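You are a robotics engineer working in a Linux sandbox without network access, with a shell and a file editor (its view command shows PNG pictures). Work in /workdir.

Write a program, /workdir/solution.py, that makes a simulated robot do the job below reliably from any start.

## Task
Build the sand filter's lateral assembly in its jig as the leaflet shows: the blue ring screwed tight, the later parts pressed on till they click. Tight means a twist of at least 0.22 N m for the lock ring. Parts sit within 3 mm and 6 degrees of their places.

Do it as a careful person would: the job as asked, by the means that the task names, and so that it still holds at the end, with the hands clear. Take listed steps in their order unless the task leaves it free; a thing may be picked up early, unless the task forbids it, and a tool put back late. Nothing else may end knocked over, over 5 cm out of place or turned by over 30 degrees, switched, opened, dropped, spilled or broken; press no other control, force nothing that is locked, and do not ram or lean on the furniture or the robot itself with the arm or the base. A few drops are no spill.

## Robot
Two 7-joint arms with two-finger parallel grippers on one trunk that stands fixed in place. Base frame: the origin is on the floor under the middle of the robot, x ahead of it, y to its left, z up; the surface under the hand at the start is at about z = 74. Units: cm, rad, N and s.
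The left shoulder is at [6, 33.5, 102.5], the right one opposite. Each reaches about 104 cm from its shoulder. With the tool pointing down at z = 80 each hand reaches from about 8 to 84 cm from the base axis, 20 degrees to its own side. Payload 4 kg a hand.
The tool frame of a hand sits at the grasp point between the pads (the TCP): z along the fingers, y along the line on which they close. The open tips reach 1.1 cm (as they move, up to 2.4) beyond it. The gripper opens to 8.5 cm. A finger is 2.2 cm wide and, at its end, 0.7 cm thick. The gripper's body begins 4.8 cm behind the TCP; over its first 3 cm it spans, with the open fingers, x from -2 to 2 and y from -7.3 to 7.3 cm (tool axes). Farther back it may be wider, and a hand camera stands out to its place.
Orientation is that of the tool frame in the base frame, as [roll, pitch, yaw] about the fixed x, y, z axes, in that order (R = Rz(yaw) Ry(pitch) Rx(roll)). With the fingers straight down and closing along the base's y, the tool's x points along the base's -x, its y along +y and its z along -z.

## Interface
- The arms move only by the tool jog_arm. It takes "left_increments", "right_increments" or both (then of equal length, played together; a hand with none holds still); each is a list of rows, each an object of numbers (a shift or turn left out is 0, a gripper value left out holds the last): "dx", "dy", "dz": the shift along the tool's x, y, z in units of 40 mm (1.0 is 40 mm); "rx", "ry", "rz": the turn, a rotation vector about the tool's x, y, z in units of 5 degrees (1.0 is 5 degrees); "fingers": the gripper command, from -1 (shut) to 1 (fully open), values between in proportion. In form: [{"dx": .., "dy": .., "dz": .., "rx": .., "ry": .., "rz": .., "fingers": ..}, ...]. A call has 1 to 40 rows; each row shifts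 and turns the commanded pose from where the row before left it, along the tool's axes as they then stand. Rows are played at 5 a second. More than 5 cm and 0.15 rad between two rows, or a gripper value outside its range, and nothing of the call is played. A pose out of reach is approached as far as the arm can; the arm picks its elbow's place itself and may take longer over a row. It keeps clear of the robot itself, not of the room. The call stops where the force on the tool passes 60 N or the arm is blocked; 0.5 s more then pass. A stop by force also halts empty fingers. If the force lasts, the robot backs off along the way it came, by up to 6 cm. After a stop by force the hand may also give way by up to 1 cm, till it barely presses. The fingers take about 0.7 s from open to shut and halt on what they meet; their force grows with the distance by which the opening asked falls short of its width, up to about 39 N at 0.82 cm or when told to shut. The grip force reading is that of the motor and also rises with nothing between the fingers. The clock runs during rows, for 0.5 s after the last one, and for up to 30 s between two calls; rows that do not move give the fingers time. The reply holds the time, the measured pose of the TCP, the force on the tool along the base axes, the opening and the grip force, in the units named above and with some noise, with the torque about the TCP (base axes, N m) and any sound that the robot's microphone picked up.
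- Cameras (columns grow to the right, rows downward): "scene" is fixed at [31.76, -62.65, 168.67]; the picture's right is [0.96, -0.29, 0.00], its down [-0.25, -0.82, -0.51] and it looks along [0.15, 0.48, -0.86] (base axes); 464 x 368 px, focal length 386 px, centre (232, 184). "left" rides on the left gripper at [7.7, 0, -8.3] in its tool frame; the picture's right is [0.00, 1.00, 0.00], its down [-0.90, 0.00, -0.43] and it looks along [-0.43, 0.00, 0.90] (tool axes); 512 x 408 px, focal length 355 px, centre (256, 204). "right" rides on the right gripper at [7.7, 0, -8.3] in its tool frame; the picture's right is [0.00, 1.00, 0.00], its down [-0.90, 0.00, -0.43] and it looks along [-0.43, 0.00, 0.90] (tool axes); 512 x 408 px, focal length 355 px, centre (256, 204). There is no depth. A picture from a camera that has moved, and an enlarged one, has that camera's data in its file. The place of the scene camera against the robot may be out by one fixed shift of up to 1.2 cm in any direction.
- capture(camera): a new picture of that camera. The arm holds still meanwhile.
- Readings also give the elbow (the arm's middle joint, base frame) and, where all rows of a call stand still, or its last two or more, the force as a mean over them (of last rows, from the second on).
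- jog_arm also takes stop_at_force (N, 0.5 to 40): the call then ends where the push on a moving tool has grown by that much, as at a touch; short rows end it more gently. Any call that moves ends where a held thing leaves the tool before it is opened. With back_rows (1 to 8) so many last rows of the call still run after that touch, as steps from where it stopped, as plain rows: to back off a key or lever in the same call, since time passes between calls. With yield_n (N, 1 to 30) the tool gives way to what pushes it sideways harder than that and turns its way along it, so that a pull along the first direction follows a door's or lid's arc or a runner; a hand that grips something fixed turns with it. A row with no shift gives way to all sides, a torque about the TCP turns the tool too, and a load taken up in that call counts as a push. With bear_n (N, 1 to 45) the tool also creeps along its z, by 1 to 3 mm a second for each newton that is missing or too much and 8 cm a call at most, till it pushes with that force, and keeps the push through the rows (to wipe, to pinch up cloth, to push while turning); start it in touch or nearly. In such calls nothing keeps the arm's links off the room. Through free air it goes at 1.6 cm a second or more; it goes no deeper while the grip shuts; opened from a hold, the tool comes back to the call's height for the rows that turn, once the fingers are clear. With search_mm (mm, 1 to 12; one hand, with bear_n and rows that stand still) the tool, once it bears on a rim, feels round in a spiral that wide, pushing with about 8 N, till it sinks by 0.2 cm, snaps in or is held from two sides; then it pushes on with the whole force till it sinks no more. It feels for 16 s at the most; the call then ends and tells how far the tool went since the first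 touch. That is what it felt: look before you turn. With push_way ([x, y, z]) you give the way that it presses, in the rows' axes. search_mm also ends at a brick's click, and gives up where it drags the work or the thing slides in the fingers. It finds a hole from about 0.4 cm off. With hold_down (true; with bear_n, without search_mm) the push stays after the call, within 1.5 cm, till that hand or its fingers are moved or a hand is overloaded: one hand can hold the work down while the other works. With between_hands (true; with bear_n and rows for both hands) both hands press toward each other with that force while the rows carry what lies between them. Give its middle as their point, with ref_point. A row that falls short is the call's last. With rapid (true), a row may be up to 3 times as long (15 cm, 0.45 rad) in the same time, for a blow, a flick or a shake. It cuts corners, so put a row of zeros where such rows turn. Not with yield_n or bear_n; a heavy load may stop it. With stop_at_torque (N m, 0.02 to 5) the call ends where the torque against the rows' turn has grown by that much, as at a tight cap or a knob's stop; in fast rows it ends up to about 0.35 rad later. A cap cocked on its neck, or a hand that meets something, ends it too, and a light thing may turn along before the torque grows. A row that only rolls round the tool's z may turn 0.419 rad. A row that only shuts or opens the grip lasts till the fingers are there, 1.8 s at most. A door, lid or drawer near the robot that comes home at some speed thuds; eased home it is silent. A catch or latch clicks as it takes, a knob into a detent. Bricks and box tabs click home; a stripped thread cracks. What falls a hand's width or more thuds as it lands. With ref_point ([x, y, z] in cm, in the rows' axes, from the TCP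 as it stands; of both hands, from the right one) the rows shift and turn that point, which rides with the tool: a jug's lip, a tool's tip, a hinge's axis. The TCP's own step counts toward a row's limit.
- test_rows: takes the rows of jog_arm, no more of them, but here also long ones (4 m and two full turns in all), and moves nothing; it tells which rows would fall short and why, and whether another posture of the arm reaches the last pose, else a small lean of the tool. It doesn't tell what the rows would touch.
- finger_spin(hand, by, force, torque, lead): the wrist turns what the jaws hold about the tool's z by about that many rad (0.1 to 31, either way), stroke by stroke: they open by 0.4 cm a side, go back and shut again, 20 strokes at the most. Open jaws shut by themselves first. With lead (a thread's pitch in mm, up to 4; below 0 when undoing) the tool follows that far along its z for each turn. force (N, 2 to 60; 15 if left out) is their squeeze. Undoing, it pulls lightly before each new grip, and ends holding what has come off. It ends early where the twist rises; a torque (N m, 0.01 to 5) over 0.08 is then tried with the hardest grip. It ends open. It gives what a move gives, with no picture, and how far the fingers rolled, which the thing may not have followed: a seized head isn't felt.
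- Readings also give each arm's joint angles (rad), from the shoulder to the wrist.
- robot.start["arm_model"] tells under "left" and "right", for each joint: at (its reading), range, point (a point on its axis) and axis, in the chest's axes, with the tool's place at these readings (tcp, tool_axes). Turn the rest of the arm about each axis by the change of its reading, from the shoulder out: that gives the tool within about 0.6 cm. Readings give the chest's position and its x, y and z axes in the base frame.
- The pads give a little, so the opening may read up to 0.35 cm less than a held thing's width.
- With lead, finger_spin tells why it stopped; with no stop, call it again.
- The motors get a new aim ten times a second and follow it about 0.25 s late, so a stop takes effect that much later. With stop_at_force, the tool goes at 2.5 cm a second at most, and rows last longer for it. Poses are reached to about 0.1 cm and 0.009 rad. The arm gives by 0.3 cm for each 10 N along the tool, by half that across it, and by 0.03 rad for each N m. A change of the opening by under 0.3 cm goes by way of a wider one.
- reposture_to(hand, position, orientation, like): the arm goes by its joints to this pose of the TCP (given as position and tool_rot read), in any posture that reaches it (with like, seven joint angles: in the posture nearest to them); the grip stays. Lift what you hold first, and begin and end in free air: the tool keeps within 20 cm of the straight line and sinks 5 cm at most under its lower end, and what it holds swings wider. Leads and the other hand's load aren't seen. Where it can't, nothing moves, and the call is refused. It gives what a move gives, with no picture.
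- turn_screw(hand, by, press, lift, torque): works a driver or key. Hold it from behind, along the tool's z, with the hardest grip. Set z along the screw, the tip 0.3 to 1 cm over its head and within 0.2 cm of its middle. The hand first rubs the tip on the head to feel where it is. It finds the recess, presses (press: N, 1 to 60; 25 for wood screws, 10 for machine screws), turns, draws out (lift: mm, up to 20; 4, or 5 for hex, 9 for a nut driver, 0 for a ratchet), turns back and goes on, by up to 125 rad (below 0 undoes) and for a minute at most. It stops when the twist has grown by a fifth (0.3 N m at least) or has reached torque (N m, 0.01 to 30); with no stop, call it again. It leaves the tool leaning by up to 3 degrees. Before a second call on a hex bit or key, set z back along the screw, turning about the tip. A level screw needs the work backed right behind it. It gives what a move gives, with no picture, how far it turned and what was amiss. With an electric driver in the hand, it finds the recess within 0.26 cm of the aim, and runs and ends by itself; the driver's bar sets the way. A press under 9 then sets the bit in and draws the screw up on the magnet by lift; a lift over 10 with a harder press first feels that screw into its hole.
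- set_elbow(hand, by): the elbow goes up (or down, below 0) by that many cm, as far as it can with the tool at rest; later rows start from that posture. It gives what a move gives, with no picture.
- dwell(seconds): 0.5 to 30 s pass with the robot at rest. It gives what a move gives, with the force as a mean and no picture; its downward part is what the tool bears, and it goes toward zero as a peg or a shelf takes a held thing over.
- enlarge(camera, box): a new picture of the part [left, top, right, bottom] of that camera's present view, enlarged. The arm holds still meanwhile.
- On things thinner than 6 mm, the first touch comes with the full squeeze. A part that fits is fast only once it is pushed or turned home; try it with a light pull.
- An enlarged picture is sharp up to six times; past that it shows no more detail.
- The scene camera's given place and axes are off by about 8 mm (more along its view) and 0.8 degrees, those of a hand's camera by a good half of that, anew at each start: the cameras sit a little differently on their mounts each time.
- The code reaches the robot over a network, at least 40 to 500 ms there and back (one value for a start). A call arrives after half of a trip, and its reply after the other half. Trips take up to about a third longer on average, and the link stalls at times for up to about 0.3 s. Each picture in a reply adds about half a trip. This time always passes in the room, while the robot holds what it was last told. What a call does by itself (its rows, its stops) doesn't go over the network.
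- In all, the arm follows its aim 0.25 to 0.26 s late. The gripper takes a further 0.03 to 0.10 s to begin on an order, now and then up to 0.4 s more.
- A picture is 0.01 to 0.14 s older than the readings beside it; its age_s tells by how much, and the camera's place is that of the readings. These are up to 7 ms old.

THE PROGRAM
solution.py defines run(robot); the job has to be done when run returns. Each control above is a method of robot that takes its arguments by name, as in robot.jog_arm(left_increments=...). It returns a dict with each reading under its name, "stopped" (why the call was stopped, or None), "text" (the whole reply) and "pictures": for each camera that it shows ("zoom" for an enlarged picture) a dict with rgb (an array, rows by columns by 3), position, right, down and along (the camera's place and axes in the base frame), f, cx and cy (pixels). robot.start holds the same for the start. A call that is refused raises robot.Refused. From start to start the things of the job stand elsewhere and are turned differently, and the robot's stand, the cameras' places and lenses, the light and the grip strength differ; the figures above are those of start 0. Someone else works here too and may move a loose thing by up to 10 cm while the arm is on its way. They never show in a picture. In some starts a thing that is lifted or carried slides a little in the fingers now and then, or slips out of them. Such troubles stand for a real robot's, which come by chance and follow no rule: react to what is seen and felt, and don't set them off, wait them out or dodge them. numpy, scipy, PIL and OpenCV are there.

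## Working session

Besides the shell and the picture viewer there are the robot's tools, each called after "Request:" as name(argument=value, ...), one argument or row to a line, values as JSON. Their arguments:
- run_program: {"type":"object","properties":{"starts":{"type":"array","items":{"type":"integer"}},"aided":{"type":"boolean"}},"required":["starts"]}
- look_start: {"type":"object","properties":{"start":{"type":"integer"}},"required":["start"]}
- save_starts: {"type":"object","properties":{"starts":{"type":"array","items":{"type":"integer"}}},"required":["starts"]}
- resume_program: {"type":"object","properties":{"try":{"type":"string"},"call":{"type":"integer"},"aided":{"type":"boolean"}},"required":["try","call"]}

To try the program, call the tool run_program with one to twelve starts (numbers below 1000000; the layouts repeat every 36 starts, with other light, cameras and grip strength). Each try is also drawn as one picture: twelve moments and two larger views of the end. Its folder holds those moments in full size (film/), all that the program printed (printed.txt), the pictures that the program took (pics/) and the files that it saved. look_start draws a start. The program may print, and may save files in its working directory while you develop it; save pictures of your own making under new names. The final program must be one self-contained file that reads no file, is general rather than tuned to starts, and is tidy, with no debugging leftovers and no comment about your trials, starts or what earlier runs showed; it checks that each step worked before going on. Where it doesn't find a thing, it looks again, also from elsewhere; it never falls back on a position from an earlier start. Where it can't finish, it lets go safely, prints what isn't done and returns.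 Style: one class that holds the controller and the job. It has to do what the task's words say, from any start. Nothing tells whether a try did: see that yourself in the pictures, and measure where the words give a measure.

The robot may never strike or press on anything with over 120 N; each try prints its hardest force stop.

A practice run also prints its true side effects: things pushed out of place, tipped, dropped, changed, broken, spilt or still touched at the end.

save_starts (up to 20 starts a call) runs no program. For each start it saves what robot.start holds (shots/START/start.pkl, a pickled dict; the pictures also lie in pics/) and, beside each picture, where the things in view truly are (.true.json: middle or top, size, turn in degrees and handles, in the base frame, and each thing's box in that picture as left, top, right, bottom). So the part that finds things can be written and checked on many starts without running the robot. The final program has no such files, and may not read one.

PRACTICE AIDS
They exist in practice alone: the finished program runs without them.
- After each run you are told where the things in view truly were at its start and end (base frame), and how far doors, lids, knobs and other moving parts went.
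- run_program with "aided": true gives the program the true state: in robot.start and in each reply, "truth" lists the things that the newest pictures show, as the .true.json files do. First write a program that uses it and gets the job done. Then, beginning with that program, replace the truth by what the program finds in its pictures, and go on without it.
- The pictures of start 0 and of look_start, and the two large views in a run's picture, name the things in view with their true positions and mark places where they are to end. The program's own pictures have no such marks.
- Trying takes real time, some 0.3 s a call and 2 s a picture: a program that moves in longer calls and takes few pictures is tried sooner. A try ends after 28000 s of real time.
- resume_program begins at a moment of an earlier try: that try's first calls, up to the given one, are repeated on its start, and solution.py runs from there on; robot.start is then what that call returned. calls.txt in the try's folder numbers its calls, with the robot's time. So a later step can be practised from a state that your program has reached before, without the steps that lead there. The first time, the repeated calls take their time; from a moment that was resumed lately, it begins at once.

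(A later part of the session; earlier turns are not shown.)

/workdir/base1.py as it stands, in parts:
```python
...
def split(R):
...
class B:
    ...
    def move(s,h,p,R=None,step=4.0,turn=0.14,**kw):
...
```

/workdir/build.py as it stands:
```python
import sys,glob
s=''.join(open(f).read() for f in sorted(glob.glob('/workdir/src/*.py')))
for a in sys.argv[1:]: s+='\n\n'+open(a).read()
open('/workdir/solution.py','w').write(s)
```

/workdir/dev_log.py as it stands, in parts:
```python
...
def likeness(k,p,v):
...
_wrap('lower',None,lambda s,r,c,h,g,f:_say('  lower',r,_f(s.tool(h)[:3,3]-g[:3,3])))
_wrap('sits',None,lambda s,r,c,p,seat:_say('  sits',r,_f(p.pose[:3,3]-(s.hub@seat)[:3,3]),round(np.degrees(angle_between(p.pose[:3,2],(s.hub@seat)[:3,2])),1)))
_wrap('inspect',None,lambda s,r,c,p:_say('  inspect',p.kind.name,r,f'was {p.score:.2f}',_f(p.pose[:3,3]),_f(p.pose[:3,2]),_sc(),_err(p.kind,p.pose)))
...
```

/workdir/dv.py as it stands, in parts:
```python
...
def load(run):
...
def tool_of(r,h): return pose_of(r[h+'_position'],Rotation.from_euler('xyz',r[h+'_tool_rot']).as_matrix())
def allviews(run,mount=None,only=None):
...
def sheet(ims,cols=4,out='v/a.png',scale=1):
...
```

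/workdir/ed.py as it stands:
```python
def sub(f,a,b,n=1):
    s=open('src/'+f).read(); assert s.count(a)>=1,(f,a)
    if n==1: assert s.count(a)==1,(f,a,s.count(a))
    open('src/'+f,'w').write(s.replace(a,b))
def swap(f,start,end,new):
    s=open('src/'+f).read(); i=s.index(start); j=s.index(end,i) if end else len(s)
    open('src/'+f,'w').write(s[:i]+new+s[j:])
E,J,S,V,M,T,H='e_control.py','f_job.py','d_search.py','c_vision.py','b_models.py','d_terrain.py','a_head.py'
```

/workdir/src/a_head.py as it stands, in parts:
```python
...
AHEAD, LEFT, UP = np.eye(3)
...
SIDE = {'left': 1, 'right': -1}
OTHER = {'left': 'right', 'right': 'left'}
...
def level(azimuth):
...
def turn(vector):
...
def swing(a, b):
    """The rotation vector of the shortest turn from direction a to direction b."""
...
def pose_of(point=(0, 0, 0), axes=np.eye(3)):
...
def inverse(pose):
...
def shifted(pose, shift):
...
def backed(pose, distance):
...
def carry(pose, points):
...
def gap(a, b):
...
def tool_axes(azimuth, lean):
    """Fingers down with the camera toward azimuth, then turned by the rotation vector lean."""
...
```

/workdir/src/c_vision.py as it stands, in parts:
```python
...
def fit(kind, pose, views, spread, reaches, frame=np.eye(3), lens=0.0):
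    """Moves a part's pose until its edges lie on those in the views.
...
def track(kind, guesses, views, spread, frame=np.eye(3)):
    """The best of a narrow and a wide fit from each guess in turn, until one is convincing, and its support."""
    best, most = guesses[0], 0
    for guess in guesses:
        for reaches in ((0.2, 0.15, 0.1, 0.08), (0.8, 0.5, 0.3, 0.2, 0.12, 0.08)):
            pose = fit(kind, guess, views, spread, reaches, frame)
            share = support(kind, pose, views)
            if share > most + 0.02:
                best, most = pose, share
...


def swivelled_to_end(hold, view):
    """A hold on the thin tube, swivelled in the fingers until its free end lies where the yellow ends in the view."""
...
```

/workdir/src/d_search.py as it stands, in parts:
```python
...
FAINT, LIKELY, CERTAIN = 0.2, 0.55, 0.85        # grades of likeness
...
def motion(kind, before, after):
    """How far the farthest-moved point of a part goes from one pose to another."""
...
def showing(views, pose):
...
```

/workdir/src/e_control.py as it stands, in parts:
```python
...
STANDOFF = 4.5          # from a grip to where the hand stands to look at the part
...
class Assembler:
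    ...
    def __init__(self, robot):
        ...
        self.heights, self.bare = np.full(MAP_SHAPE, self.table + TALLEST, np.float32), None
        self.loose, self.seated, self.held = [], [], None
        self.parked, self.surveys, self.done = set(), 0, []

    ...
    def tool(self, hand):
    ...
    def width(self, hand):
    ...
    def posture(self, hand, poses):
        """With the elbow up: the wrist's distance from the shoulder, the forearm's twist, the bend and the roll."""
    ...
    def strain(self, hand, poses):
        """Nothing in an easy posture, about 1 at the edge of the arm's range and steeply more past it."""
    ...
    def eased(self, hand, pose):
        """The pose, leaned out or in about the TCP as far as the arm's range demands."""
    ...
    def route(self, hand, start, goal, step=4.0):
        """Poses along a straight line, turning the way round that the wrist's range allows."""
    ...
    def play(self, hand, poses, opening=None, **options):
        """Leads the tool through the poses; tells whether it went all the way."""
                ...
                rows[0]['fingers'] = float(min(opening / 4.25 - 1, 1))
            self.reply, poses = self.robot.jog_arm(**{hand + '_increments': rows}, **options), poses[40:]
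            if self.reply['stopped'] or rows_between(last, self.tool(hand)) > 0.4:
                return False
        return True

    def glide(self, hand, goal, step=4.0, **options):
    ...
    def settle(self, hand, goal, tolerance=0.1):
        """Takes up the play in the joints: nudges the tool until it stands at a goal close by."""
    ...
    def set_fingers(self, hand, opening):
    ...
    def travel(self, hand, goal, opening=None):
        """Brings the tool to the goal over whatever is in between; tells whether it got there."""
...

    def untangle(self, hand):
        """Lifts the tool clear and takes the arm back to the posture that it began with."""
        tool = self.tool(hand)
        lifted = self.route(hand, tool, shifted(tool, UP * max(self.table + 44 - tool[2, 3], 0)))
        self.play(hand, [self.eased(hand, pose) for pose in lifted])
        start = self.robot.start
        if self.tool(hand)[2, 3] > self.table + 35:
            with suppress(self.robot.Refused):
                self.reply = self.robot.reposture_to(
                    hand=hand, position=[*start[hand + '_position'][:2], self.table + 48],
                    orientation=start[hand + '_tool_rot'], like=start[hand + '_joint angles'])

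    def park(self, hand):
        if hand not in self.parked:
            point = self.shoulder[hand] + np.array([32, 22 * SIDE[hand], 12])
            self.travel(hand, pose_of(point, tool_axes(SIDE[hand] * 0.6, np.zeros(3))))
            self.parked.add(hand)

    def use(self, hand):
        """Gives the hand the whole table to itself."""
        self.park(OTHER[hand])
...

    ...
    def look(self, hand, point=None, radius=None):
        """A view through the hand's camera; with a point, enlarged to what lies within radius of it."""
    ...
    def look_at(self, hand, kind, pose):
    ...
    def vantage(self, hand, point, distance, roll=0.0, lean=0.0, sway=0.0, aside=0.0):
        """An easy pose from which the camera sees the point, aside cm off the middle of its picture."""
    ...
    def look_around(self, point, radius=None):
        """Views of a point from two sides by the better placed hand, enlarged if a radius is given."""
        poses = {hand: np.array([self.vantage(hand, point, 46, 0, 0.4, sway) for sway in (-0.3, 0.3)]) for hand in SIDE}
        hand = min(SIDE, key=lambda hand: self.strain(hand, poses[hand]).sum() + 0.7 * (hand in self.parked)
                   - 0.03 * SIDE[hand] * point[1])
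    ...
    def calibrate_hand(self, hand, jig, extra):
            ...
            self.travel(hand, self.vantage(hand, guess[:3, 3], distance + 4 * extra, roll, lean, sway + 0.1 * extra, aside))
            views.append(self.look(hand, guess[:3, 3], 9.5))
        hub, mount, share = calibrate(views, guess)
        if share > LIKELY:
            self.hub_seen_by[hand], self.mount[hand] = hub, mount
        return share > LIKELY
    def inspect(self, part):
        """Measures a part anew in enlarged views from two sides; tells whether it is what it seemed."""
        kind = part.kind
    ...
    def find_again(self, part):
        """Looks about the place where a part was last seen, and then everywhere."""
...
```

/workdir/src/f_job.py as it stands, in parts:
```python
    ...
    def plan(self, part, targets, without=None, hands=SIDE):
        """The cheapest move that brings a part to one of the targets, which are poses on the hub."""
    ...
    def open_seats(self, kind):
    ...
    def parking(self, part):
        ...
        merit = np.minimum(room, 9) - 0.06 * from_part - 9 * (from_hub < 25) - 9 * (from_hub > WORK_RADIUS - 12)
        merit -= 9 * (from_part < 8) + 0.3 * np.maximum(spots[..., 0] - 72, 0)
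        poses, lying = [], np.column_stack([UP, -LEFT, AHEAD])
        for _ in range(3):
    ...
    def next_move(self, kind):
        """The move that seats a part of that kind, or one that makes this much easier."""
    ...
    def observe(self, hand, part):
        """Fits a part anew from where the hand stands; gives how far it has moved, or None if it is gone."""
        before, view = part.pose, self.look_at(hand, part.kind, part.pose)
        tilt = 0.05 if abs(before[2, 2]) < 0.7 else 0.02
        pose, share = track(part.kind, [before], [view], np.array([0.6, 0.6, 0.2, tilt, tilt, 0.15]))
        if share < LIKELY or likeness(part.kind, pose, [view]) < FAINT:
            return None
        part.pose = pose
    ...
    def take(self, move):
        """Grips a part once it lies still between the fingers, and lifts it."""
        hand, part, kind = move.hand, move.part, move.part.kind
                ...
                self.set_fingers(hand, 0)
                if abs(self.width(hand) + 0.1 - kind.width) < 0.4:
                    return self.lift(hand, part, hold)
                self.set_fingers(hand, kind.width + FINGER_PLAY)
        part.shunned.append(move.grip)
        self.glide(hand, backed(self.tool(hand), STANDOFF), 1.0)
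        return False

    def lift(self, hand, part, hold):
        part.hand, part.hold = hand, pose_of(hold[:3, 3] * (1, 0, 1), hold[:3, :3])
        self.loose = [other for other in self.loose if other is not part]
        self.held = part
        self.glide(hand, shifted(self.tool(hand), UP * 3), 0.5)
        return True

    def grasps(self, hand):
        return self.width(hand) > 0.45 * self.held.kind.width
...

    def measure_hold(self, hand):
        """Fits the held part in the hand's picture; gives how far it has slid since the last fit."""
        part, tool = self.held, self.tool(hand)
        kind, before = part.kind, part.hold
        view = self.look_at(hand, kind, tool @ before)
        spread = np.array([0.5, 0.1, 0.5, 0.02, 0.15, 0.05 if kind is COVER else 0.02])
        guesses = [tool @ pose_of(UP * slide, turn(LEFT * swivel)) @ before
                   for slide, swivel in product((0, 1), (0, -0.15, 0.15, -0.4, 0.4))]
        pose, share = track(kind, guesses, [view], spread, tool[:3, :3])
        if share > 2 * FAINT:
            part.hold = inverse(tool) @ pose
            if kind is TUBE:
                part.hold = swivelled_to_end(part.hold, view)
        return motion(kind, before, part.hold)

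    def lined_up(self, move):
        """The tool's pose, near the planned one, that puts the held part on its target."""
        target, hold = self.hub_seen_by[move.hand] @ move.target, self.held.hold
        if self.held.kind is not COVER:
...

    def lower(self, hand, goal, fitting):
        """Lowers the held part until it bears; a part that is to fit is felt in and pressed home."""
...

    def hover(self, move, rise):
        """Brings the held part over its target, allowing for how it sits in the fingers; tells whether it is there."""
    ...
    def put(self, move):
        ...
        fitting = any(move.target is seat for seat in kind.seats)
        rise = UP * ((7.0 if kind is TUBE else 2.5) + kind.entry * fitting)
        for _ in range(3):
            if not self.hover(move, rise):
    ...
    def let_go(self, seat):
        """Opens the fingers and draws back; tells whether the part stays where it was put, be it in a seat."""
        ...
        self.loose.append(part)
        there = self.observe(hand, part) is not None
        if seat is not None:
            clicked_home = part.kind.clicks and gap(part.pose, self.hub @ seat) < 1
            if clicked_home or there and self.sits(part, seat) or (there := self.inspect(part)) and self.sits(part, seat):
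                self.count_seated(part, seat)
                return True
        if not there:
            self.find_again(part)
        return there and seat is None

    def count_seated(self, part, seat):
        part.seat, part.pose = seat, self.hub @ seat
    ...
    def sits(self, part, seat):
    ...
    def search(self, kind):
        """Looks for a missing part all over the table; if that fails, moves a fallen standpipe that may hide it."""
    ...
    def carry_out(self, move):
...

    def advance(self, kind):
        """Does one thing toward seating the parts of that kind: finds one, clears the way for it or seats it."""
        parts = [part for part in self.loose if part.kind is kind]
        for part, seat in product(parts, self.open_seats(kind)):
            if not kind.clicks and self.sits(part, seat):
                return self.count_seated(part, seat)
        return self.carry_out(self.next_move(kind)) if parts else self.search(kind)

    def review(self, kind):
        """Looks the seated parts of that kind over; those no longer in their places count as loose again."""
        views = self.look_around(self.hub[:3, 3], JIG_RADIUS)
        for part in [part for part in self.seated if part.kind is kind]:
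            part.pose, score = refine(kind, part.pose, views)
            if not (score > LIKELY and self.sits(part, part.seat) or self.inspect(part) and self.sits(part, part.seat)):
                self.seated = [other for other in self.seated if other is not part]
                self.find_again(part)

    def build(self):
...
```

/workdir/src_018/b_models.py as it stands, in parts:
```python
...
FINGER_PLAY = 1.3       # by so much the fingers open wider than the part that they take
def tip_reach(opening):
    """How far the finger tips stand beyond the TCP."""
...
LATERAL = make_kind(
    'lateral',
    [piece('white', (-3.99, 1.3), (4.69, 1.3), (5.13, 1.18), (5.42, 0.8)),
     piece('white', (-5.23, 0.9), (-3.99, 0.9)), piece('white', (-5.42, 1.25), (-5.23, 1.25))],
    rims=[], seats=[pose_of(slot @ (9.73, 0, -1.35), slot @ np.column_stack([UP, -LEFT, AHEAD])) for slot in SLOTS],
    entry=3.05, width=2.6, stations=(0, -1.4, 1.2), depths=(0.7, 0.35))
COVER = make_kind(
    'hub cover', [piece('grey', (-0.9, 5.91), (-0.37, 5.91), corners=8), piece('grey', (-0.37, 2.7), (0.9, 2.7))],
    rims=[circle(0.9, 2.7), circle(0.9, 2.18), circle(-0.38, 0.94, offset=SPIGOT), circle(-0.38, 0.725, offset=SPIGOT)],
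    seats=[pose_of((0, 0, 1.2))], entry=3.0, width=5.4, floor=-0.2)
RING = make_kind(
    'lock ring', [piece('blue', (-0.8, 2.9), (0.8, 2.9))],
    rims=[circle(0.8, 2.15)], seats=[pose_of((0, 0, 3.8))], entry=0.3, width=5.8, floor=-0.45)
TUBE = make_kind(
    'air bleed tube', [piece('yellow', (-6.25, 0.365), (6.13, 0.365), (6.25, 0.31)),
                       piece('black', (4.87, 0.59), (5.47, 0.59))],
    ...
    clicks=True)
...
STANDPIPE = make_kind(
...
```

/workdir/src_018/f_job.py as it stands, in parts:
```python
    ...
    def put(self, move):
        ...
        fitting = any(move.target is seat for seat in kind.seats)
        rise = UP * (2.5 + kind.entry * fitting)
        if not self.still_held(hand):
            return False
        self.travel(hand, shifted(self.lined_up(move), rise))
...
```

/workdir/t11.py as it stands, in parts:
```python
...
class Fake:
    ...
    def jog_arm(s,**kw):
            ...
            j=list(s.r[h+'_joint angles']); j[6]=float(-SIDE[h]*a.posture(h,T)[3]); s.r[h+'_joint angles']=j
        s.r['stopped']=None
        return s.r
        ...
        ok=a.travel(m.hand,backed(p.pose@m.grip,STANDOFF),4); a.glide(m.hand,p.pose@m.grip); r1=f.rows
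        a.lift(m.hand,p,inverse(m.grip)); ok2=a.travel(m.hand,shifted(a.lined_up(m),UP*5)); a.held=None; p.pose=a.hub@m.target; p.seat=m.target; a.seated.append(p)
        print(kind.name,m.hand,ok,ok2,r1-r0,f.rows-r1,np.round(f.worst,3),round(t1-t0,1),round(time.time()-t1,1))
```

View /workdir/v/a.png

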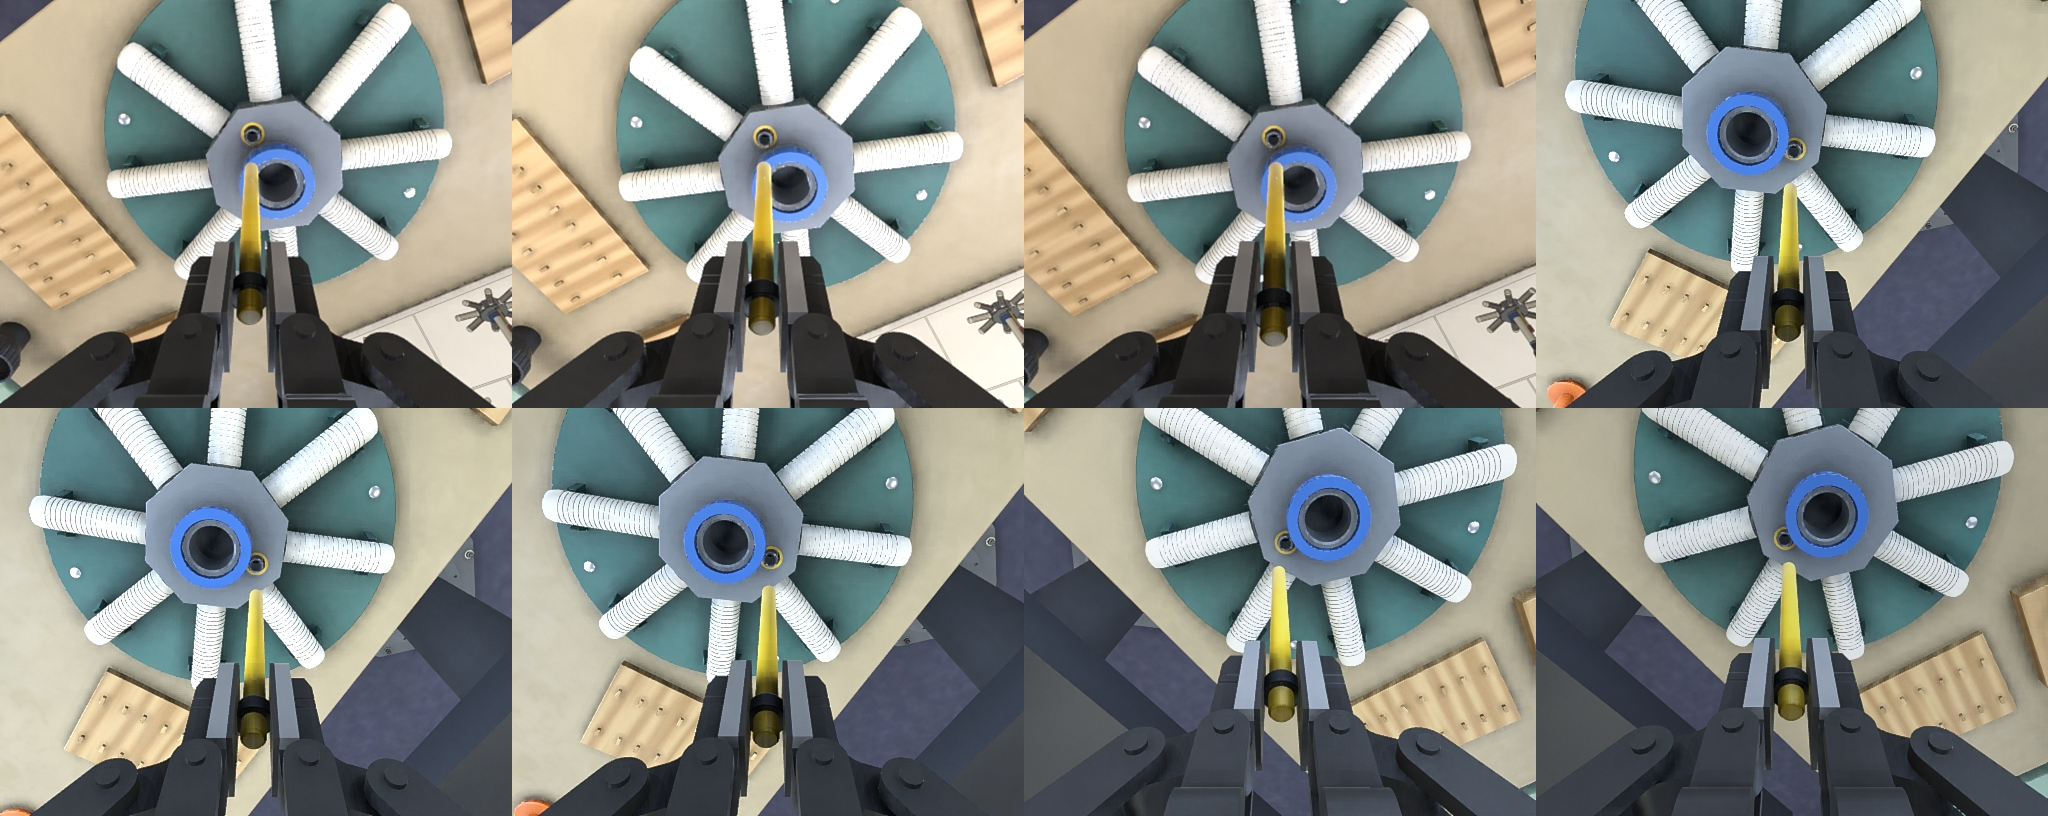

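```bash
cd /workdir && python3 lg.py 019_start5 72 98 -v | grep -v "sits False" | cut -c1-170; python3 lg.py 019_start16 -v | grep -A25 TIGHTEN | cut -c1-170; grep -B8 -A3 "lower False" runs/019_start13/dev.txt | cut -c1-200; cat > t21.py <<'E'
from dv import *
for run in ('019_start1','019_start6','019_start7','019_start9'):
    d,L=load(run)
    for n,name,kw,r in L:
        for h in SIDE:
            rows=kw.get(h+'_increments')
            if rows and rows[0].get('fingers')==-1 and n>240:
                t=[t for t in r.get('truth') or [] if 'bleed tube' in t['name']]
                T=tool_of(r,h); tip=T[:3,3]+T[:3,2]*tip_reach(1.2)
                if T[2,3]<80: print(run,n,h,r[h+'_gripper_width'],'tip',tip,'low corner',round(tip[2]-1.1*abs(T[2,0]),2),r[h+'_wrist_force'],t and t[0]['centre'])
E
python3 t21.py
```

```text
[ 72 209] obs .08 (45.82,8.49,77.18) lk .83 .83 err(-.08,-.01,.08)
[ 72 209] sits True (.05,-.07,.04) .7
[ 72 209] PUT True
[ 72 209] TAKE lateral right (41.81,-41.54,75.97) cost 1.8 tilt 3/15 -> (8.99,-3.72,-1.35)
[ 74 217] obs .44 (41.68,-41.52,75.81) lk .74 .74 err(.08,-.02,.61)
[ 75 218] settle 1 .39 .11
[ 76 218] obs .33 (41.61,-41.53,75.62) lk .73 .73 err(.01,-.03,.42)
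[ 77 220] settle 1 .29 .09
[ 78 220] obs .29 (41.50,-41.57,75.45) lk .77 .77 err(-.10,-.07,.25)
[ 79 221] settle 1 .16 .06
[ 80 221] obs .4 (41.43,-41.60,75.22) lk .85 .85 err(-.17,-.10,.02)
[ 81 222] settle 1 .29 .07
[ 84 227] settle 2 .13 .04
[ 85 227] obs .34 (41.36,-41.62,75.12) lk .72 .72 err(-.24,-.12,-.08)
[ 87 231] took True w 2.56
[ 89 237] hold .12 (.03,.03,2.08) (.98,.00,-.21) lk .76 err(.17,-.07,-.12)
[ 93 242] settle 3 .13 .09
[ 94 242] ~ touch@10
[ 95 245] ~ search the right went: [-.16, .13, -.93] | stopped in row 2 (right hand): it sank and bears again, or is held from two sides; the commanded pose is now the me
[ 95 254] lower False (-.07,.16,.97)
[ 98 258] hold .98 (-.37,.05,2.09) (1.00,-.00,-.07) lk .73 err(.55,-.23,-.00)
[243 656] TIGHTEN True
[243 656] TAKE air bleed tube right (80.95,-15.68,82.14) cost 1.5 tilt 20/20 -> (3.70,.00,4.90)
[246 669] obs None (80.95,-15.68,82.14) lk .97 .00 err(-.05,.02,.14)
[246 669] FIND_AGAIN air bleed tube (80.95,-15.68,82.14)
[254 684] inspect air bleed tube True was .65 (80.98,-15.64,82.09) (-.00,-.01,1.00) lk .87 .65 .53 err(-.02,.06,.09)
[254 684] stock shie(61,44,75.5) cup(78,-34,76.5) stan(86,-33,83.9) scre(70,-40,75.3) tube(81,-16,82.1)
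[254 684] took False w 8.51
[254 684] TAKE air bleed tube right (80.98,-15.64,82.09) cost 1.1 tilt 20/20 -> (3.70,.00,4.90)
[256 690] obs None (80.98,-15.64,82.09) lk .97 .11 err(-.02,.06,.09)
[256 690] FIND_AGAIN air bleed tube (80.98,-15.64,82.09)
[264 706] inspect air bleed tube True was .71 (80.97,-15.65,82.10) (.00,-.01,1.00) lk .82 .66 .49 err(-.03,.05,.10)
[264 706] stock shie(61,44,75.5) cup(78,-34,76.5) stan(86,-33,83.9) scre(70,-40,75.3) tube(81,-16,82.1)
[264 706] took False w 8.5
[264 706] TAKE air bleed tube right (80.97,-15.65,82.10) cost 1.1 tilt 20/20 -> (3.70,.00,4.90)
[266 711] obs .13 (80.98,-15.71,82.10) lk .94 .47 err(-.02,-.01,.10)
[267 713] settle 1 .5 .1
[269 717] settle 1 .27 .11
[270 717] obs .21 (80.90,-15.70,81.97) lk .67 .67 err(-.10,.00,-.03)
[272 721] took True w 1.19
[274 725] hold .25 (-1.25,-.05,6.23) (.34,-.00,-.94) lk .96 err(.02,.10,.07)
[276 726] hold .06 (-1.25,-.03,6.19) (.34,-.01,-.94) lk .93 err(-.01,.03,.03)
[278 732] settle 1 .15 .05
[279 732] ~ heard: snap | touch@16
[279 736] lower True (-.04,-.08,.06)
[282 739] obs None (60.74,-.50,83.49) lk .91 -.03 err(-.06,.10,.09)
[282 739] PUT True
[248  728]   obs 0.13 (70.82,-30.30,82.03)  lk 0.83 0.83  err(0.02,0.30,0.03)
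[250  734]   settle 1 0.12 0.08
[251  734]   obs 0.1 (70.80,-30.36,81.97)  lk 0.85 0.85  err(0.00,0.24,-0.03)
[253  738]   took True w 1.21
[255  742]   hold 0.63 (-0.28,-0.08,5.79) (0.06,0.00,-1.00)  lk 0.80  err(-0.10,-0.00,0.18)
[257  743]   hold 0.05 (-0.24,-0.10,5.79) (0.06,0.00,-1.00)  lk 0.93  err(-0.16,0.08,0.15)
[259  748]     ~ jog_arm  right joints allow a turn about the tool's z of: [5.411, -2.269] | stopped in row 5 (right hand): the force on the tool changed by as much as was asked; the commanded pose no
[260  749]     ~ jog_arm search right joints allow a turn about the tool's z of: [5.411, -2.269] | the right tool went since the first touch: [0.04, 0.05, -0.22]
[260  767]   lower False (0.13,0.10,2.54)
[263  773]   hold 0.29 (-0.31,-0.13,5.55) (0.07,0.01,-1.00)  lk 0.89  err(-0.08,-0.05,0.14)
[265  775]   hold 0.03 (-0.33,-0.13,5.58) (0.07,0.01,-1.00)  lk 0.92  err(-0.08,-0.06,0.11)
[267  780]   settle 1 0.2 0.07
019_start1 340 left 0.01 tip [76.57  29.319 74.885] low corner 74.84 [-1.4, 0.6, 3.4] [75.6, 34.3, 74.5]
019_start1 359 left 0.0 tip [78.439 30.201 75.379] low corner 74.82 [-0.6, 0.9, 2.7] [77.0, 34.8, 74.5]
019_start1 369 left 0.0 tip [78.336 30.327 75.155] low corner 74.98 [0.9, -0.8, 2.5] [76.9, 34.9, 74.6]
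019_start1 378 left 0.0 tip [78.848 31.059 75.149] low corner 74.81 [-0.8, -1.1, 2.4] [77.7, 35.2, 74.5]
019_start1 395 left 0.0 tip [79.399 30.39  74.906] low corner 74.86 [-0.8, 0.4, 4.4] [78.3, 35.4, 74.5]
019_start1 406 left 1.16 tip [80.239 30.985 74.733] low corner 74.51 [0.7, -0.1, 0.9] [78.8, 35.6, 74.6]
019_start1 441 right 1.59 tip [ 73.274 -32.782  74.704] low corner 74.51 [0.1, 0.2, 0.3] [50.8, 4.4, 83.4]
019_start1 468 right 5.54 tip [ 58.895 -35.17   76.646] low corner 76.64 [-0.2, 0.2, -0.6] [50.8, 4.5, 83.4]
019_start1 485 left 1.74 tip [41.28  45.511 75.116] low corner 75.11 [0.2, 0.5, 0.2] [50.8, 4.5, 83.4]
019_start6 245 left 5.35 tip [68.524 29.33  74.366] low corner 74.37 [0.1, 0.0, 1.8] [64.1, -28.6, 82.0]
019_start6 261 left 5.75 tip [43.41  43.875 74.06 ] low corner 73.88 [-1.0, -0.7, -0.1] [64.1, -28.6, 82.0]
019_start6 358 left 0.0 tip [72.876 39.99  75.276] low corner 74.98 [-0.7, 0.5, 4.7] [74.3, 35.3, 74.6]
019_start6 375 left 1.19 tip [72.851 40.012 74.328] low corner 74.29 [-0.1, 0.4, 0.2] [74.0, 35.2, 74.5]
019_start6 427 left 1.21 tip [71.441 38.75  74.388] low corner 74.12 [0.4, 0.5, 0.2] [71.4, 43.7, 74.6]
019_start6 448 right 1.6 tip [ 39.392 -39.798  74.786] low corner 74.59 [0.2, -0.9, 1.6] [50.8, -0.5, 83.4]
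019_start6 488 right 5.62 tip [ 72.873 -40.814  76.636] low corner 76.63 [0.7, -0.2, 1.1] [50.8, -0.5, 83.4]
019_start6 505 left 1.81 tip [59.514 45.628 75.296] low corner 75.29 [1.2, 0.2, 1.6] [50.8, -0.5, 83.4]
019_start7 248 left 5.71 tip [66.755 38.14  73.666] low corner 73.66 [0.7, -0.1, -1.1] [62.4, -28.2, 82.0]
019_start7 338 right 0.01 tip [ 69.815 -10.107  75.448] low corner 74.72 [1.4, -0.2, -0.4] [69.7, -4.4, 74.5]
019_start7 350 right 0.0 tip [69.933 -9.397 75.217] low corner 74.97 [-0.3, -0.7, 3.8] [69.9, -4.4, 74.6]
019_start7 368 right 1.09 tip [70.09  -9.436 74.708] low corner 74.47 [0.2, 0.2, -0.2] [70.1, -4.3, 74.5]
019_start7 404 left 1.19 tip [34.726  8.774 74.538] low corner 74.49 [0.2, 0.1, -0.1] [38.6, 5.9, 75.5]
019_start7 423 left 1.19 tip [55.89  29.941 74.638] low corner 74.36 [0.6, -1.2, -0.1] [55.7, 34.8, 74.5]
```

```bash
cd /workdir && cat > t20.py <<'E'
from dv import *
ims=[]
for run,ns in (('019_start16',(246,256,282)),('019_start5',(74,))):
    V=allviews(run,None,ns)
    for v in V:
        print(v.tint)
        ims+= [v.rgb, np.dstack([v.masks['yellow']*255,v.masks['white']*255,v.masks['black']*255])]
sheet(ims,4)
E
python3 t20.py
```

```text
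[ 0.081 -0.143]
[ 0.081 -0.143]
[ 0.081 -0.143]
[ 0.113 -0.186]
```

View /workdir/v/a.png

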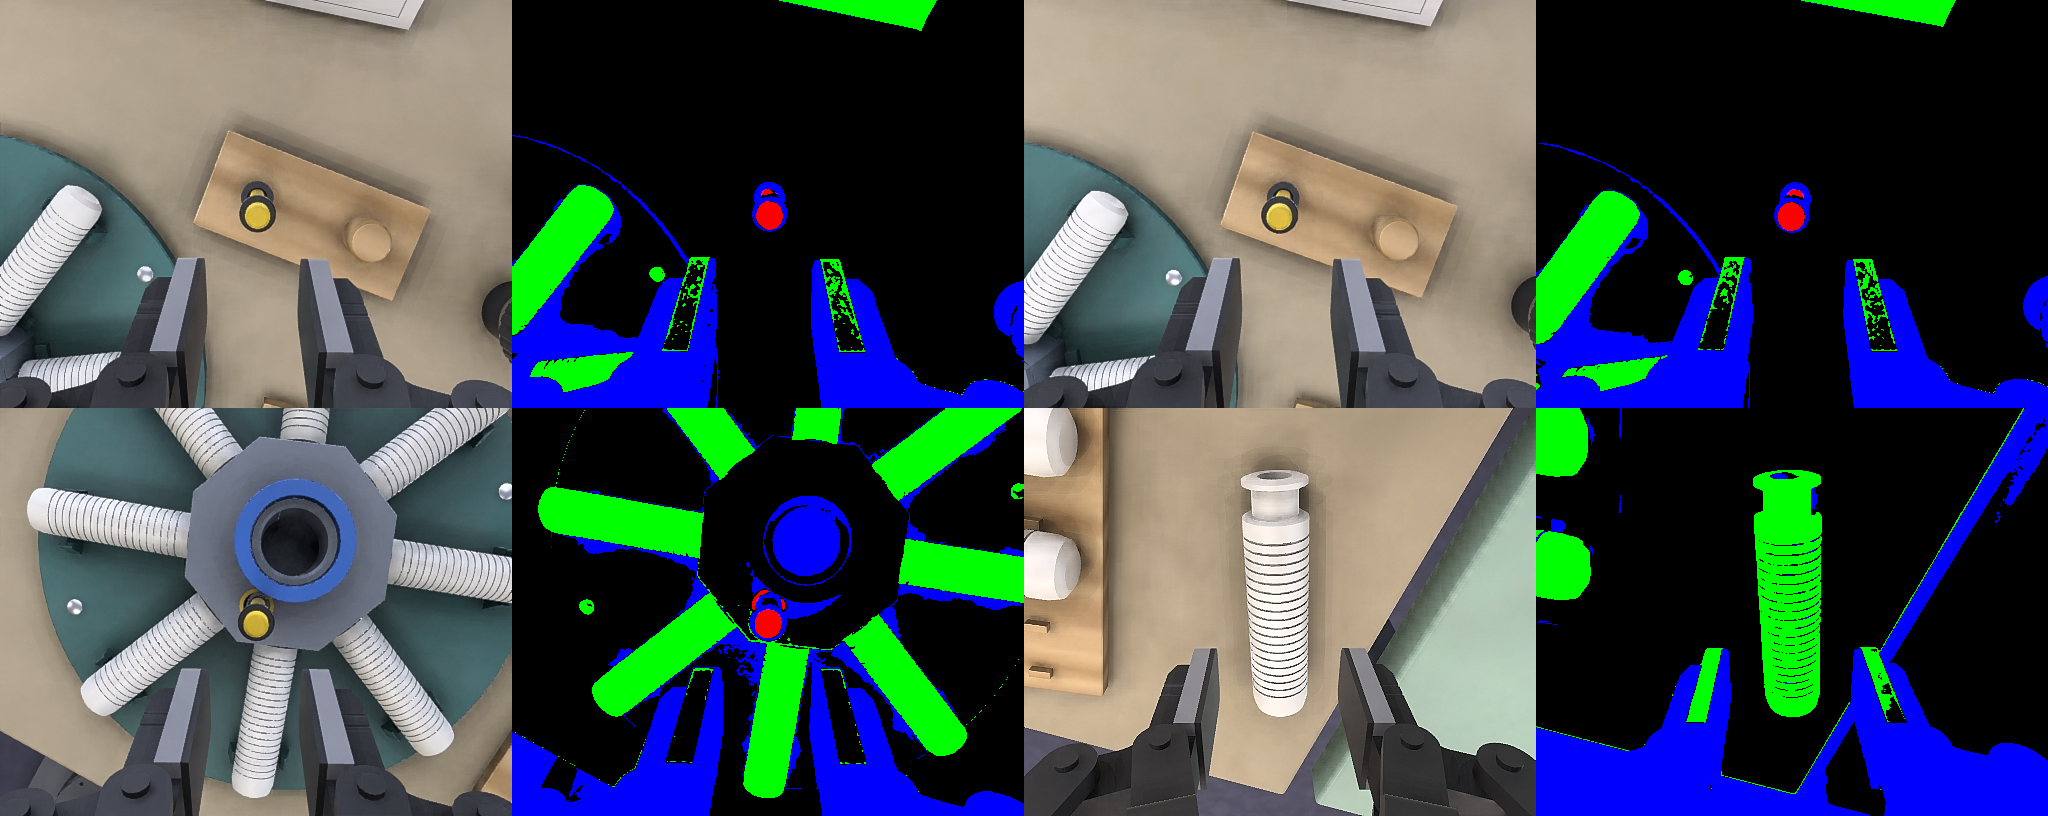

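```bash
cd /workdir && cat > t22.py <<'E'
from dv import *
import re
res={}
for run in ('019_start5','019_start4','019_start13','019_start3'):
    cal=pickle.load(open(f'runs/{run}/cal.pkl','rb'))
    ns=[];take=False
    for l in open(f'runs/{run}/dev.txt'):
        if 'TAKE lateral' in l: take=True
        m=re.match(r'\[ *(\d+) +\d+\] +obs ([\d.]+)',l)
        if m and take: ns.append(int(m.group(1))); take=False
    for v in allviews(run,cal['mount'],ns):
        T=[t for t in v.truth if 'slotted' in t['name']]
        tip=v.tool[:3,3]+v.tool[:3,2]*6
        t=min(T,key=lambda t:np.linalg.norm(t['centre']-tip))
        if t['tilt']>3: continue
        c=np.array(t['centre']); best=None
        for s in (1,-1):
            p=pose_of(c,turn(swing(UP,s*level(np.radians(t['yaw'])))))
            p,sc=track(LATERAL,[p],[v],np.array([.1,.1,.05,.02,.02,.05]))
            if best is None or sc>best[1]: best=p,sc
        for sz in (0.2,0.5,0.8):
            for d in ((0,0,0),(0.15,0,0.7),(0,0.15,-0.7)):
                p,sc=track(LATERAL,[shifted(best[0],np.array(d))],[v],np.array([.6,.6,sz,.05,.05,.15]))
                res.setdefault((sz,d[2]),[]).append(np.r_[p[:3,3]-c,sc])
for k,r in res.items():
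    r=np.array(r); print(k,len(r),'mean',r.mean(0),'sd',r.std(0),'max',abs(r[:,:3]).max(0))
E
python3 t22.py
```

```text
(0.2, 0) 29 mean [0.011 0.027 0.12  0.981] sd [0.037 0.067 0.051 0.017] max [0.092 0.168 0.206]
(0.2, 0.7) 29 mean [0.028 0.023 0.29  0.974] sd [0.049 0.107 0.055 0.023] max [0.112 0.23  0.383]
(0.2, -0.7) 29 mean [-0.016  0.032 -0.18   0.868] sd [0.072 0.153 0.13  0.108] max [0.176 0.501 0.512]
(0.5, 0) 29 mean [0.014 0.029 0.147 0.984] sd [0.038 0.069 0.067 0.014] max [0.092 0.168 0.257]
(0.5, 0.7) 29 mean [0.016 0.037 0.179 0.981] sd [0.043 0.089 0.078 0.02 ] max [0.095 0.293 0.29 ]
(0.5, -0.7) 29 mean [0.008 0.039 0.099 0.976] sd [0.042 0.096 0.082 0.026] max [0.099 0.411 0.221]
(0.8, 0) 29 mean [0.015 0.029 0.151 0.982] sd [0.038 0.069 0.07  0.015] max [0.092 0.167 0.262]
(0.8, 0.7) 29 mean [0.014 0.039 0.162 0.98 ] sd [0.043 0.089 0.082 0.017] max [0.094 0.322 0.282]
(0.8, -0.7) 29 mean [0.01  0.041 0.131 0.976] sd [0.042 0.092 0.084 0.029] max [0.092 0.371 0.238]
```

```bash
cd /workdir && cat > t21.py <<'E'
from dv import *
for run,a,b in (('019_start9',292,304),('019_start7',453,460)):
    d,L=load(run)
    for n,name,kw,r in L:
        if a<=n<=b and 'right_position' in r: print(run,n,r['right_position'],r['right_wrist_force'],r['left_wrist_force'],r['right_gripper_width'])
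E
python3 t21.py; python3 lg.py 019_start7 425 460 -v | grep -v "settle" | cut -c1-170
```

```text
019_start9 292 [45.88, 4.55, 89.49] [0.4, 0.3, 0.6] [0.7, 0.5, -0.6] 2.5
019_start9 294 [45.83, 4.55, 89.49] [-2.4, 0.6, 0.7] [-0.2, 0.3, 0.0] 1.21
019_start9 295 [45.7, 4.52, 92.44] [-0.3, -0.3, -4.2] [0.0, -1.1, -0.6] 1.24
019_start9 296 [45.93, 4.47, 99.18] [0.0, -0.4, -4.8] [0.8, 0.3, 0.5] 1.24
019_start9 298 [45.73, 4.2, 99.19] [0.0, 0.5, -4.5] [0.0, -0.1, 0.3] 1.24
019_start9 300 [45.84, 4.26, 99.14] [-0.3, 0.5, -4.5] [0.0, -0.5, -0.4] 1.24
019_start9 302 [45.75, 4.13, 99.11] [-0.2, -0.7, -4.8] [-0.3, 0.2, -0.2] 1.24
019_start9 304 [45.77, 3.97, 92.99] [0.0, -0.2, -4.4] [-0.7, 0.5, -0.5] 1.24
019_start7 453 [38.13, -54.95, 114.41] [-0.7, 0.0, -0.3] [1.3, 0.0, 0.5] 8.54
019_start7 455 [38.13, -54.94, 114.41] [0.8, -0.1, -0.5] [-0.7, -0.2, 0.4] 8.54
019_start7 456 [38.14, -54.95, 114.41] [-0.9, -0.7, -0.4] [0.8, 0.5, -3.5] 8.54
019_start7 457 [38.14, -54.95, 114.41] [-0.4, 0.1, 0.2] [-0.6, -0.6, -4.2] 8.54
019_start7 459 [38.14, -54.95, 114.41] [0.1, -0.5, 0.2] [0.3, -0.2, -3.6] 8.54
[426 1100] hold .28 (4.83,-.04,3.79) (-.96,.01,-.26) lk .96 err(.11,-.01,-.17)
[428 1102] hold .19 (4.80,-.02,3.90) (-.96,.01,-.28) lk .96 err(.06,-.03,-.08)
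[430 1104] hold .09 (4.73,-.03,3.93) (-.96,.01,-.27) lk .96 err(-.05,-.09,-.06)
[433 1109] ~ touch@6
[434 1111] ~ search the left went: [.09, .1, -1.2] | heard: snap | stopped in row 2 (left hand): it sank and bears again, or is held from two sides; the commanded pose is
[434 1116] lower True (.05,-.04,-1.13)
[437 1120] obs .39 (45.26,-6.32,82.80) lk .78 .58 err(-.54,-.82,-.60)
[437 1120] sits False (-.53,-.73,-.60) 9.9
[441 1132] inspect air bleed tube False was .84 (45.60,-5.84,82.15) (.13,.10,.99) lk .25 .23 .20 err(-.20,-.34,-1.25)
[441 1132] FIND_AGAIN air bleed tube (45.60,-5.84,82.15)
[449 1148] inspect air bleed tube True was .58 (45.77,-5.61,83.53) (.00,.00,1.00) lk .58 .42 .39 err(-.03,-.11,.13)
[449 1148] stock shie(37,34,75.5) cup(61,-47,76.5) scre(32,-43,75.3) stan(72,-43,83.6) tube(46,-6,83.5)
[449 1148] PUT False
[449 1148] TAKE air bleed tube left (45.77,-5.61,83.53) cost .0 tilt 0/0 -> (3.70,.00,4.90)
[451 1156] obs .24 (45.67,-5.64,83.58) lk .89 .73 err(-.13,-.14,.18)
[454 1161] obs .19 (45.72,-5.59,83.52) lk .88 .86 err(-.08,-.09,.12)
[456 1165] took True w 1.2
[458 1167] hold 1.21 (.29,.17,6.35) (-.11,-.03,-.99) lk .82 err(.58,.22,-.24)
[460 1168] hold .46 (.50,.29,6.24) (-.14,-.04,-.99) lk .79 err(.58,.34,-.09)
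```

```bash
cd /workdir && rm -rf src_019 && cp -r src src_019 && python3 - <<'E'
from ed import *
swap(V,"def swivelled_to_end",None,"")
sub(V,"""    for guess in guesses:
        for reaches""","""    for guess in guesses:
        for reaches""")
sub(V,"            if share > most + 0.02:","            if share > most + (0.02 if guess is guesses[0] else 0.08):")
sub(E,"""            self.reply, poses = self.robot.jog_arm(**{hand + '_increments': rows}, **options), poses[40:]
""","""            self.reply, poses = self.robot.jog_arm(**{hand + '_increments': rows}, **options), poses[40:]
            self.clicked |= 'snap' in self.reply['text']
""")
sub(E,"        self.loose, self.seated, self.held = [], [], None\n","        self.loose, self.seated, self.held, self.clicked = [], [], None, False\n")
swap(E,"    def untangle","    def use(",'''    def untangle(self, hand):
        """Lifts the tool clear and takes the arm back to the posture that it began with."""
        start, tool = self.robot.start, self.tool(hand)
        home = [*start[hand + '_position'][:2], self.table + 48]
        for point in ((*tool[:2, 3], max(tool[2, 3], self.table + 44)), home):
            self.play(hand, [self.eased(hand, pose) for pose in self.route(hand, self.tool(hand), pose_of(point, tool[:3, :3]))])
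            if self.tool(hand)[2, 3] < self.table + 35:
                return
        with suppress(self.robot.Refused):
            self.reply = self.robot.reposture_to(hand=hand, position=home, orientation=start[hand + '_tool_rot'],
                                                 like=start[hand + '_joint angles'])

    def park(self, hand):
        """Takes the hand out to its side, from where its camera watches the jig."""
        if hand not in self.parked:
            point, outward = self.shoulder[hand] + np.array([32, 22 * SIDE[hand], 12]), 1.8 * SIDE[hand]
            self.travel(hand, pose_of(point, tool_axes(outward, -0.5 * level(outward - np.pi / 2))), 8.5)
            self.parked.add(hand)

''')
sub(E,'''        """Views of a point from two sides by the better placed hand, enlarged if a radius is given."""
        poses = {hand: np.array([self.vantage(hand, point, 46, 0, 0.4, sway) for sway in (-0.3, 0.3)]) for hand in SIDE}
''','''        """Views of a point from three sides by the better placed hand, enlarged if a radius is given."""
        poses = {hand: np.array([self.vantage(hand, point, 46, 0, lean, sway)
                                 for lean, sway in ((0.2, -0.3), (0.75, 0), (0.2, 0.3))]) for hand in SIDE}
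''')
sub(E,'''            views.append(self.look(hand, guess[:3, 3], 9.5))
        hub, mount''','''            views.append(self.look(hand, guess[:3, 3], 9.5))
        self.park(hand)
        views.append(self.look(hand, guess[:3, 3], 9.5))
        hub, mount''')
sub(E,"in enlarged views from two sides","in enlarged views from several sides")

sub(J,'''        merit -= 9 * (from_part < 8) + 0.3 * np.maximum(spots[..., 0] - 72, 0)
''','''        hand = part.hand if part is self.held else 'left' if part.pose[1, 3] > 0 else 'right'
        merit -= 9 * (from_part < 8) + np.maximum(np.linalg.norm(spots - self.shoulder[hand][:2], axis=-1) - 66, 0)
''')
sub(J,'''        tilt = 0.05 if abs(before[2, 2]) < 0.7 else 0.02
        pose, share = track(part.kind, [before], [view], np.array([0.6, 0.6, 0.2, tilt, tilt, 0.15]))
        if share < LIKELY or likeness(part.kind, pose, [view]) < FAINT:
''','''        rise, tilt = 0.5 if part.kind in (LATERAL, STANDPIPE) else 0.2, 0.05 if abs(before[2, 2]) < 0.7 else 0.02
        pose, share = track(part.kind, [before], [view], np.array([0.6, 0.6, rise, tilt, tilt, 0.15]))
        if share < LIKELY or share < CERTAIN and likeness(part.kind, pose, [view]) < FAINT:
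''')
sub(J,'"""Grips a part once it lies still between the fingers, and lifts it."""','"""Grips a part once it lies still between the fingers; tells whether it is held."""')
swap(J,"                if abs(self.width(hand) + 0.1 - kind.width) < 0.4:","    def grasps",'''                if abs(self.width(hand) + 0.1 - kind.width) < 0.4:
                    part.hand, part.hold = hand, pose_of(hold[:3, 3] * (1, 0, 1), hold[:3, :3])
                    self.loose = [other for other in self.loose if other is not part]
                    self.held, self.clicked = part, False
                    return True
                self.set_fingers(hand, kind.width + FINGER_PLAY)
        part.shunned.append(move.grip)
        self.glide(hand, backed(self.tool(hand), STANDOFF), 1.0)
        if not self.inspect(part):
            self.find_again(part)
        return False

''')
swap(J,"    def measure_hold","    def lined_up",'''    def measure_hold(self, hand):
        """Fits the held part in the pictures of both hands; gives how far it has slid since the last fit."""
        part, tool = self.held, self.tool(hand)
        kind, before = part.kind, part.hold
        views = showing([self.look_at(OTHER[hand], kind, tool @ before)], tool @ before)
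        for view in views:
            view.camera = self.hub_seen_by[hand] @ inverse(self.hub_seen_by[OTHER[hand]]) @ view.camera
            view.tool, view.opening = tool, self.width(hand)
        views.append(self.look_at(hand, kind, tool @ before))
        spread = np.array([0.5, 0.1, 0.5, 0.02, 0.15, 0.05 if kind is COVER else 0.02])
        guesses = [tool @ pose_of(UP * slide, turn(LEFT * swivel)) @ before
                   for slide, swivel in product((0, 1), (0, -0.15, 0.15, -0.4, 0.4))]
        pose, share = track(kind, guesses, views, spread, tool[:3, :3])
        if share > 2 * FAINT:
            part.hold = inverse(tool) @ pose
        return motion(kind, before, part.hold)

''')
swap(J,"    def lower(","    def hover",'''    def press(self, hand):
        """Feels the held part into its seat and pushes it home."""
        tool = self.tool(hand)
        self.play(hand, [tool] * 2, bear_n=20 if self.held.kind.clicks else 10, search_mm=4, push_way=(-tool[2, :3]).tolist())

    def lower(self, hand, goal, fitting):
        """Lowers the held part until it bears; tells whether it went all the way or clicked home."""
        kind = self.held.kind
        above = shifted(goal, UP * (0.8 + kind.entry * fitting))
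        if self.glide(hand, above, 0.5, stop_at_force=3):
            self.settle(hand, above, 0.08)
            self.glide(hand, shifted(goal, -UP * 0.45), 0.25, stop_at_force=3)
            short = self.tool(hand)[2, 3] - goal[2, 3]
            if fitting and not self.clicked and (kind.clicks or short > (0.15 if kind is RING else 0.4)):
                self.press(hand)
        return self.clicked if kind.clicks else self.tool(hand)[2, 3] < goal[2, 3] + 0.4

''')
sub(J,'''        rise = UP * ((7.0 if kind is TUBE else 2.5) + kind.entry * fitting)
''','''        rise = UP * (2.5 + kind.entry * fitting)
        self.glide(hand, shifted(self.tool(hand), UP * 3), 0.5)
''')
swap(J,"        there = self.observe(hand, part) is not None","    def count_seated",'''        there = self.observe(hand, part) is not None
        if seat is not None and (self.clicked and part.kind.clicks or there and self.sits(part, seat)
                                 or (there := self.inspect(part)) and self.sits(part, seat)):
            self.count_seated(part, seat)
            return True
        if not there:
            self.find_again(part)
        return there and seat is None

''')
swap(J,"    def advance","    def review",'''    def advance(self, kind):
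        """Does one thing toward seating the parts of that kind: finds one, clears the way for it or seats it."""
        parts = [part for part in self.loose if part.kind is kind]
        for part, seat in product(parts, self.open_seats(kind)):
            if kind.clicks and gap(part.pose, self.hub @ seat) < 1 and part.pose[2, 2] > 0.98:
                return self.press_again(self.plan(part, [seat]))
            if self.sits(part, seat):
                return self.count_seated(part, seat)
        return self.carry_out(self.next_move(kind)) if parts else self.search(kind)

    def press_again(self, move):
        """Presses a part that stands in its seat; lifting it might lift the whole assembly."""
        if self.take(move):
            self.press(move.hand)
            self.let_go(move.target)

''')
s=open('src/'+V).read().rstrip('\n')+'\n\n\n'; open('src/'+V,'w').write(s)
E
sed -i "s/_wrap('sits',None,lambda s,r,c,p,seat:_say/_wrap('press_again',lambda s,m:_say('PRESS_AGAIN'))\n_wrap('sits',None,lambda s,r,c,p,seat:gap(p.pose,s.hub@seat)<3 and _say/" dev_log.py
sed -i "s/a.lift(m.hand,p,inverse(m.grip))/p.hand,p.hold,a.held=m.hand,inverse(m.grip),p; a.loose=[o for o in a.loose if o is not p]/; s/s.r\['stopped'\]=None/s.r['stopped']=None; s.r['text']=''/" t11.py
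python3 build.py dev_rec.py dev_log.py && timeout 500 python3 t11.py 2>&1 | tail -20; cat > t23.py <<'E'
exec(open('t11.py').read().split('for kind in KINDS')[0])
for h in SIDE:
    a.parked=set(); a.park(h); T=a.tool(h); print(T[:3,3],a.posture(h,T),a.strain(h,T)); cam=T@a.lens[h]
    for p in ((44,-6,78),(65,10,78),(44,10,106),(65,-6,106),(34,20,82),(34,-16,82),(75,0,82)):
        s=carry(inverse(cam),np.array(p,float)); print(p,256+355*s[0]/s[2],204+355*s[1]/s[2],s[2])
E
python3 t23.py
```

```text
lateral left True True 40 18 [3.999 0.137] 2.4 0.6
lateral left True True 13 13 [3.999 0.137] 1.8 0.2
lateral left True True 31 14 [4.14  0.137] 1.6 0.3
lateral right True True 31 27 [4.14  0.137] 1.5 0.5
lateral right True True 31 15 [4.14  0.137] 1.3 0.3
lateral left True True 37 17 [4.14  0.137] 0.9 0.5
lateral right True True 45 29 [4.14  0.137] 0.7 0.5
lateral right True True 12 14 [4.14  0.137] 0.4 0.2
hub cover left True True 41 14 [4.14  0.143] 0.3 0.5
lock ring left True True 20 18 [4.148 0.143] 0.3 0.3
air bleed tube right True True 39 17 [4.197 0.143] 0.6 0.5
bleed screen right True True 22 14 [4.197 0.145] 0.6 0.2
standpipe right True True 41 41 [4.197 0.145] 0.8 0.5
diffuser cup right True True 43 19 [4.416 0.145] 0.4 0.3
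sand shield left True True 24 22 [4.416 0.145] 0.3 0.5
[ 38.23  55.5  114.49] (np.float64(60.71774883513914), np.float64(0.4021534742003896), np.float64(1.8707181096554457), np.float64(0.9551224164003121)) 0.8396743335588773
(44, -6, 78) 219.75133815935425 245.4009867628546 81.78704210792623
(65, 10, 78) 332.51477602375405 219.6761410800705 73.02387646059869
(44, 10, 106) 224.20838633578364 359.52902604249095 52.760853870595014
(65, -6, 106) 317.9302654221318 383.6213391094429 69.25982968620619
(34, 20, 82) 180.28535899501767 182.98983375822132 57.07753296171693
(34, -16, 82) 171.43338241110362 275.18723134347636 85.49744210752297
(75, 0, 82) 358.4088904858865 263.6162228050436 80.41799558794953
[ 38.25 -55.47 114.49] (np.float64(60.71775292077647), np.float64(0.4021534532100755), np.float64(1.8707179254025494), np.float64(-0.9551222935725805)) 0.8396733687715531
(44, -6, 78) 283.70606408215906 217.29626116171946 72.29630254786645
(65, 10, 78) 211.3384479577918 262.46788262935956 88.79734832103888
(44, 10, 106) 304.07472925008807 382.85243268845977 68.53693307178006
(65, -6, 106) 168.06778217248586 371.5062874546664 59.77324649001467
(34, 20, 82) 341.2678285675155 281.86282097052487 88.6399926854105
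(34, -16, 82) 333.27650836645523 197.6250611925041 60.217168786105454
(75, 0, 82) 153.6442810804054 263.59803933258513 80.40267131709078
```

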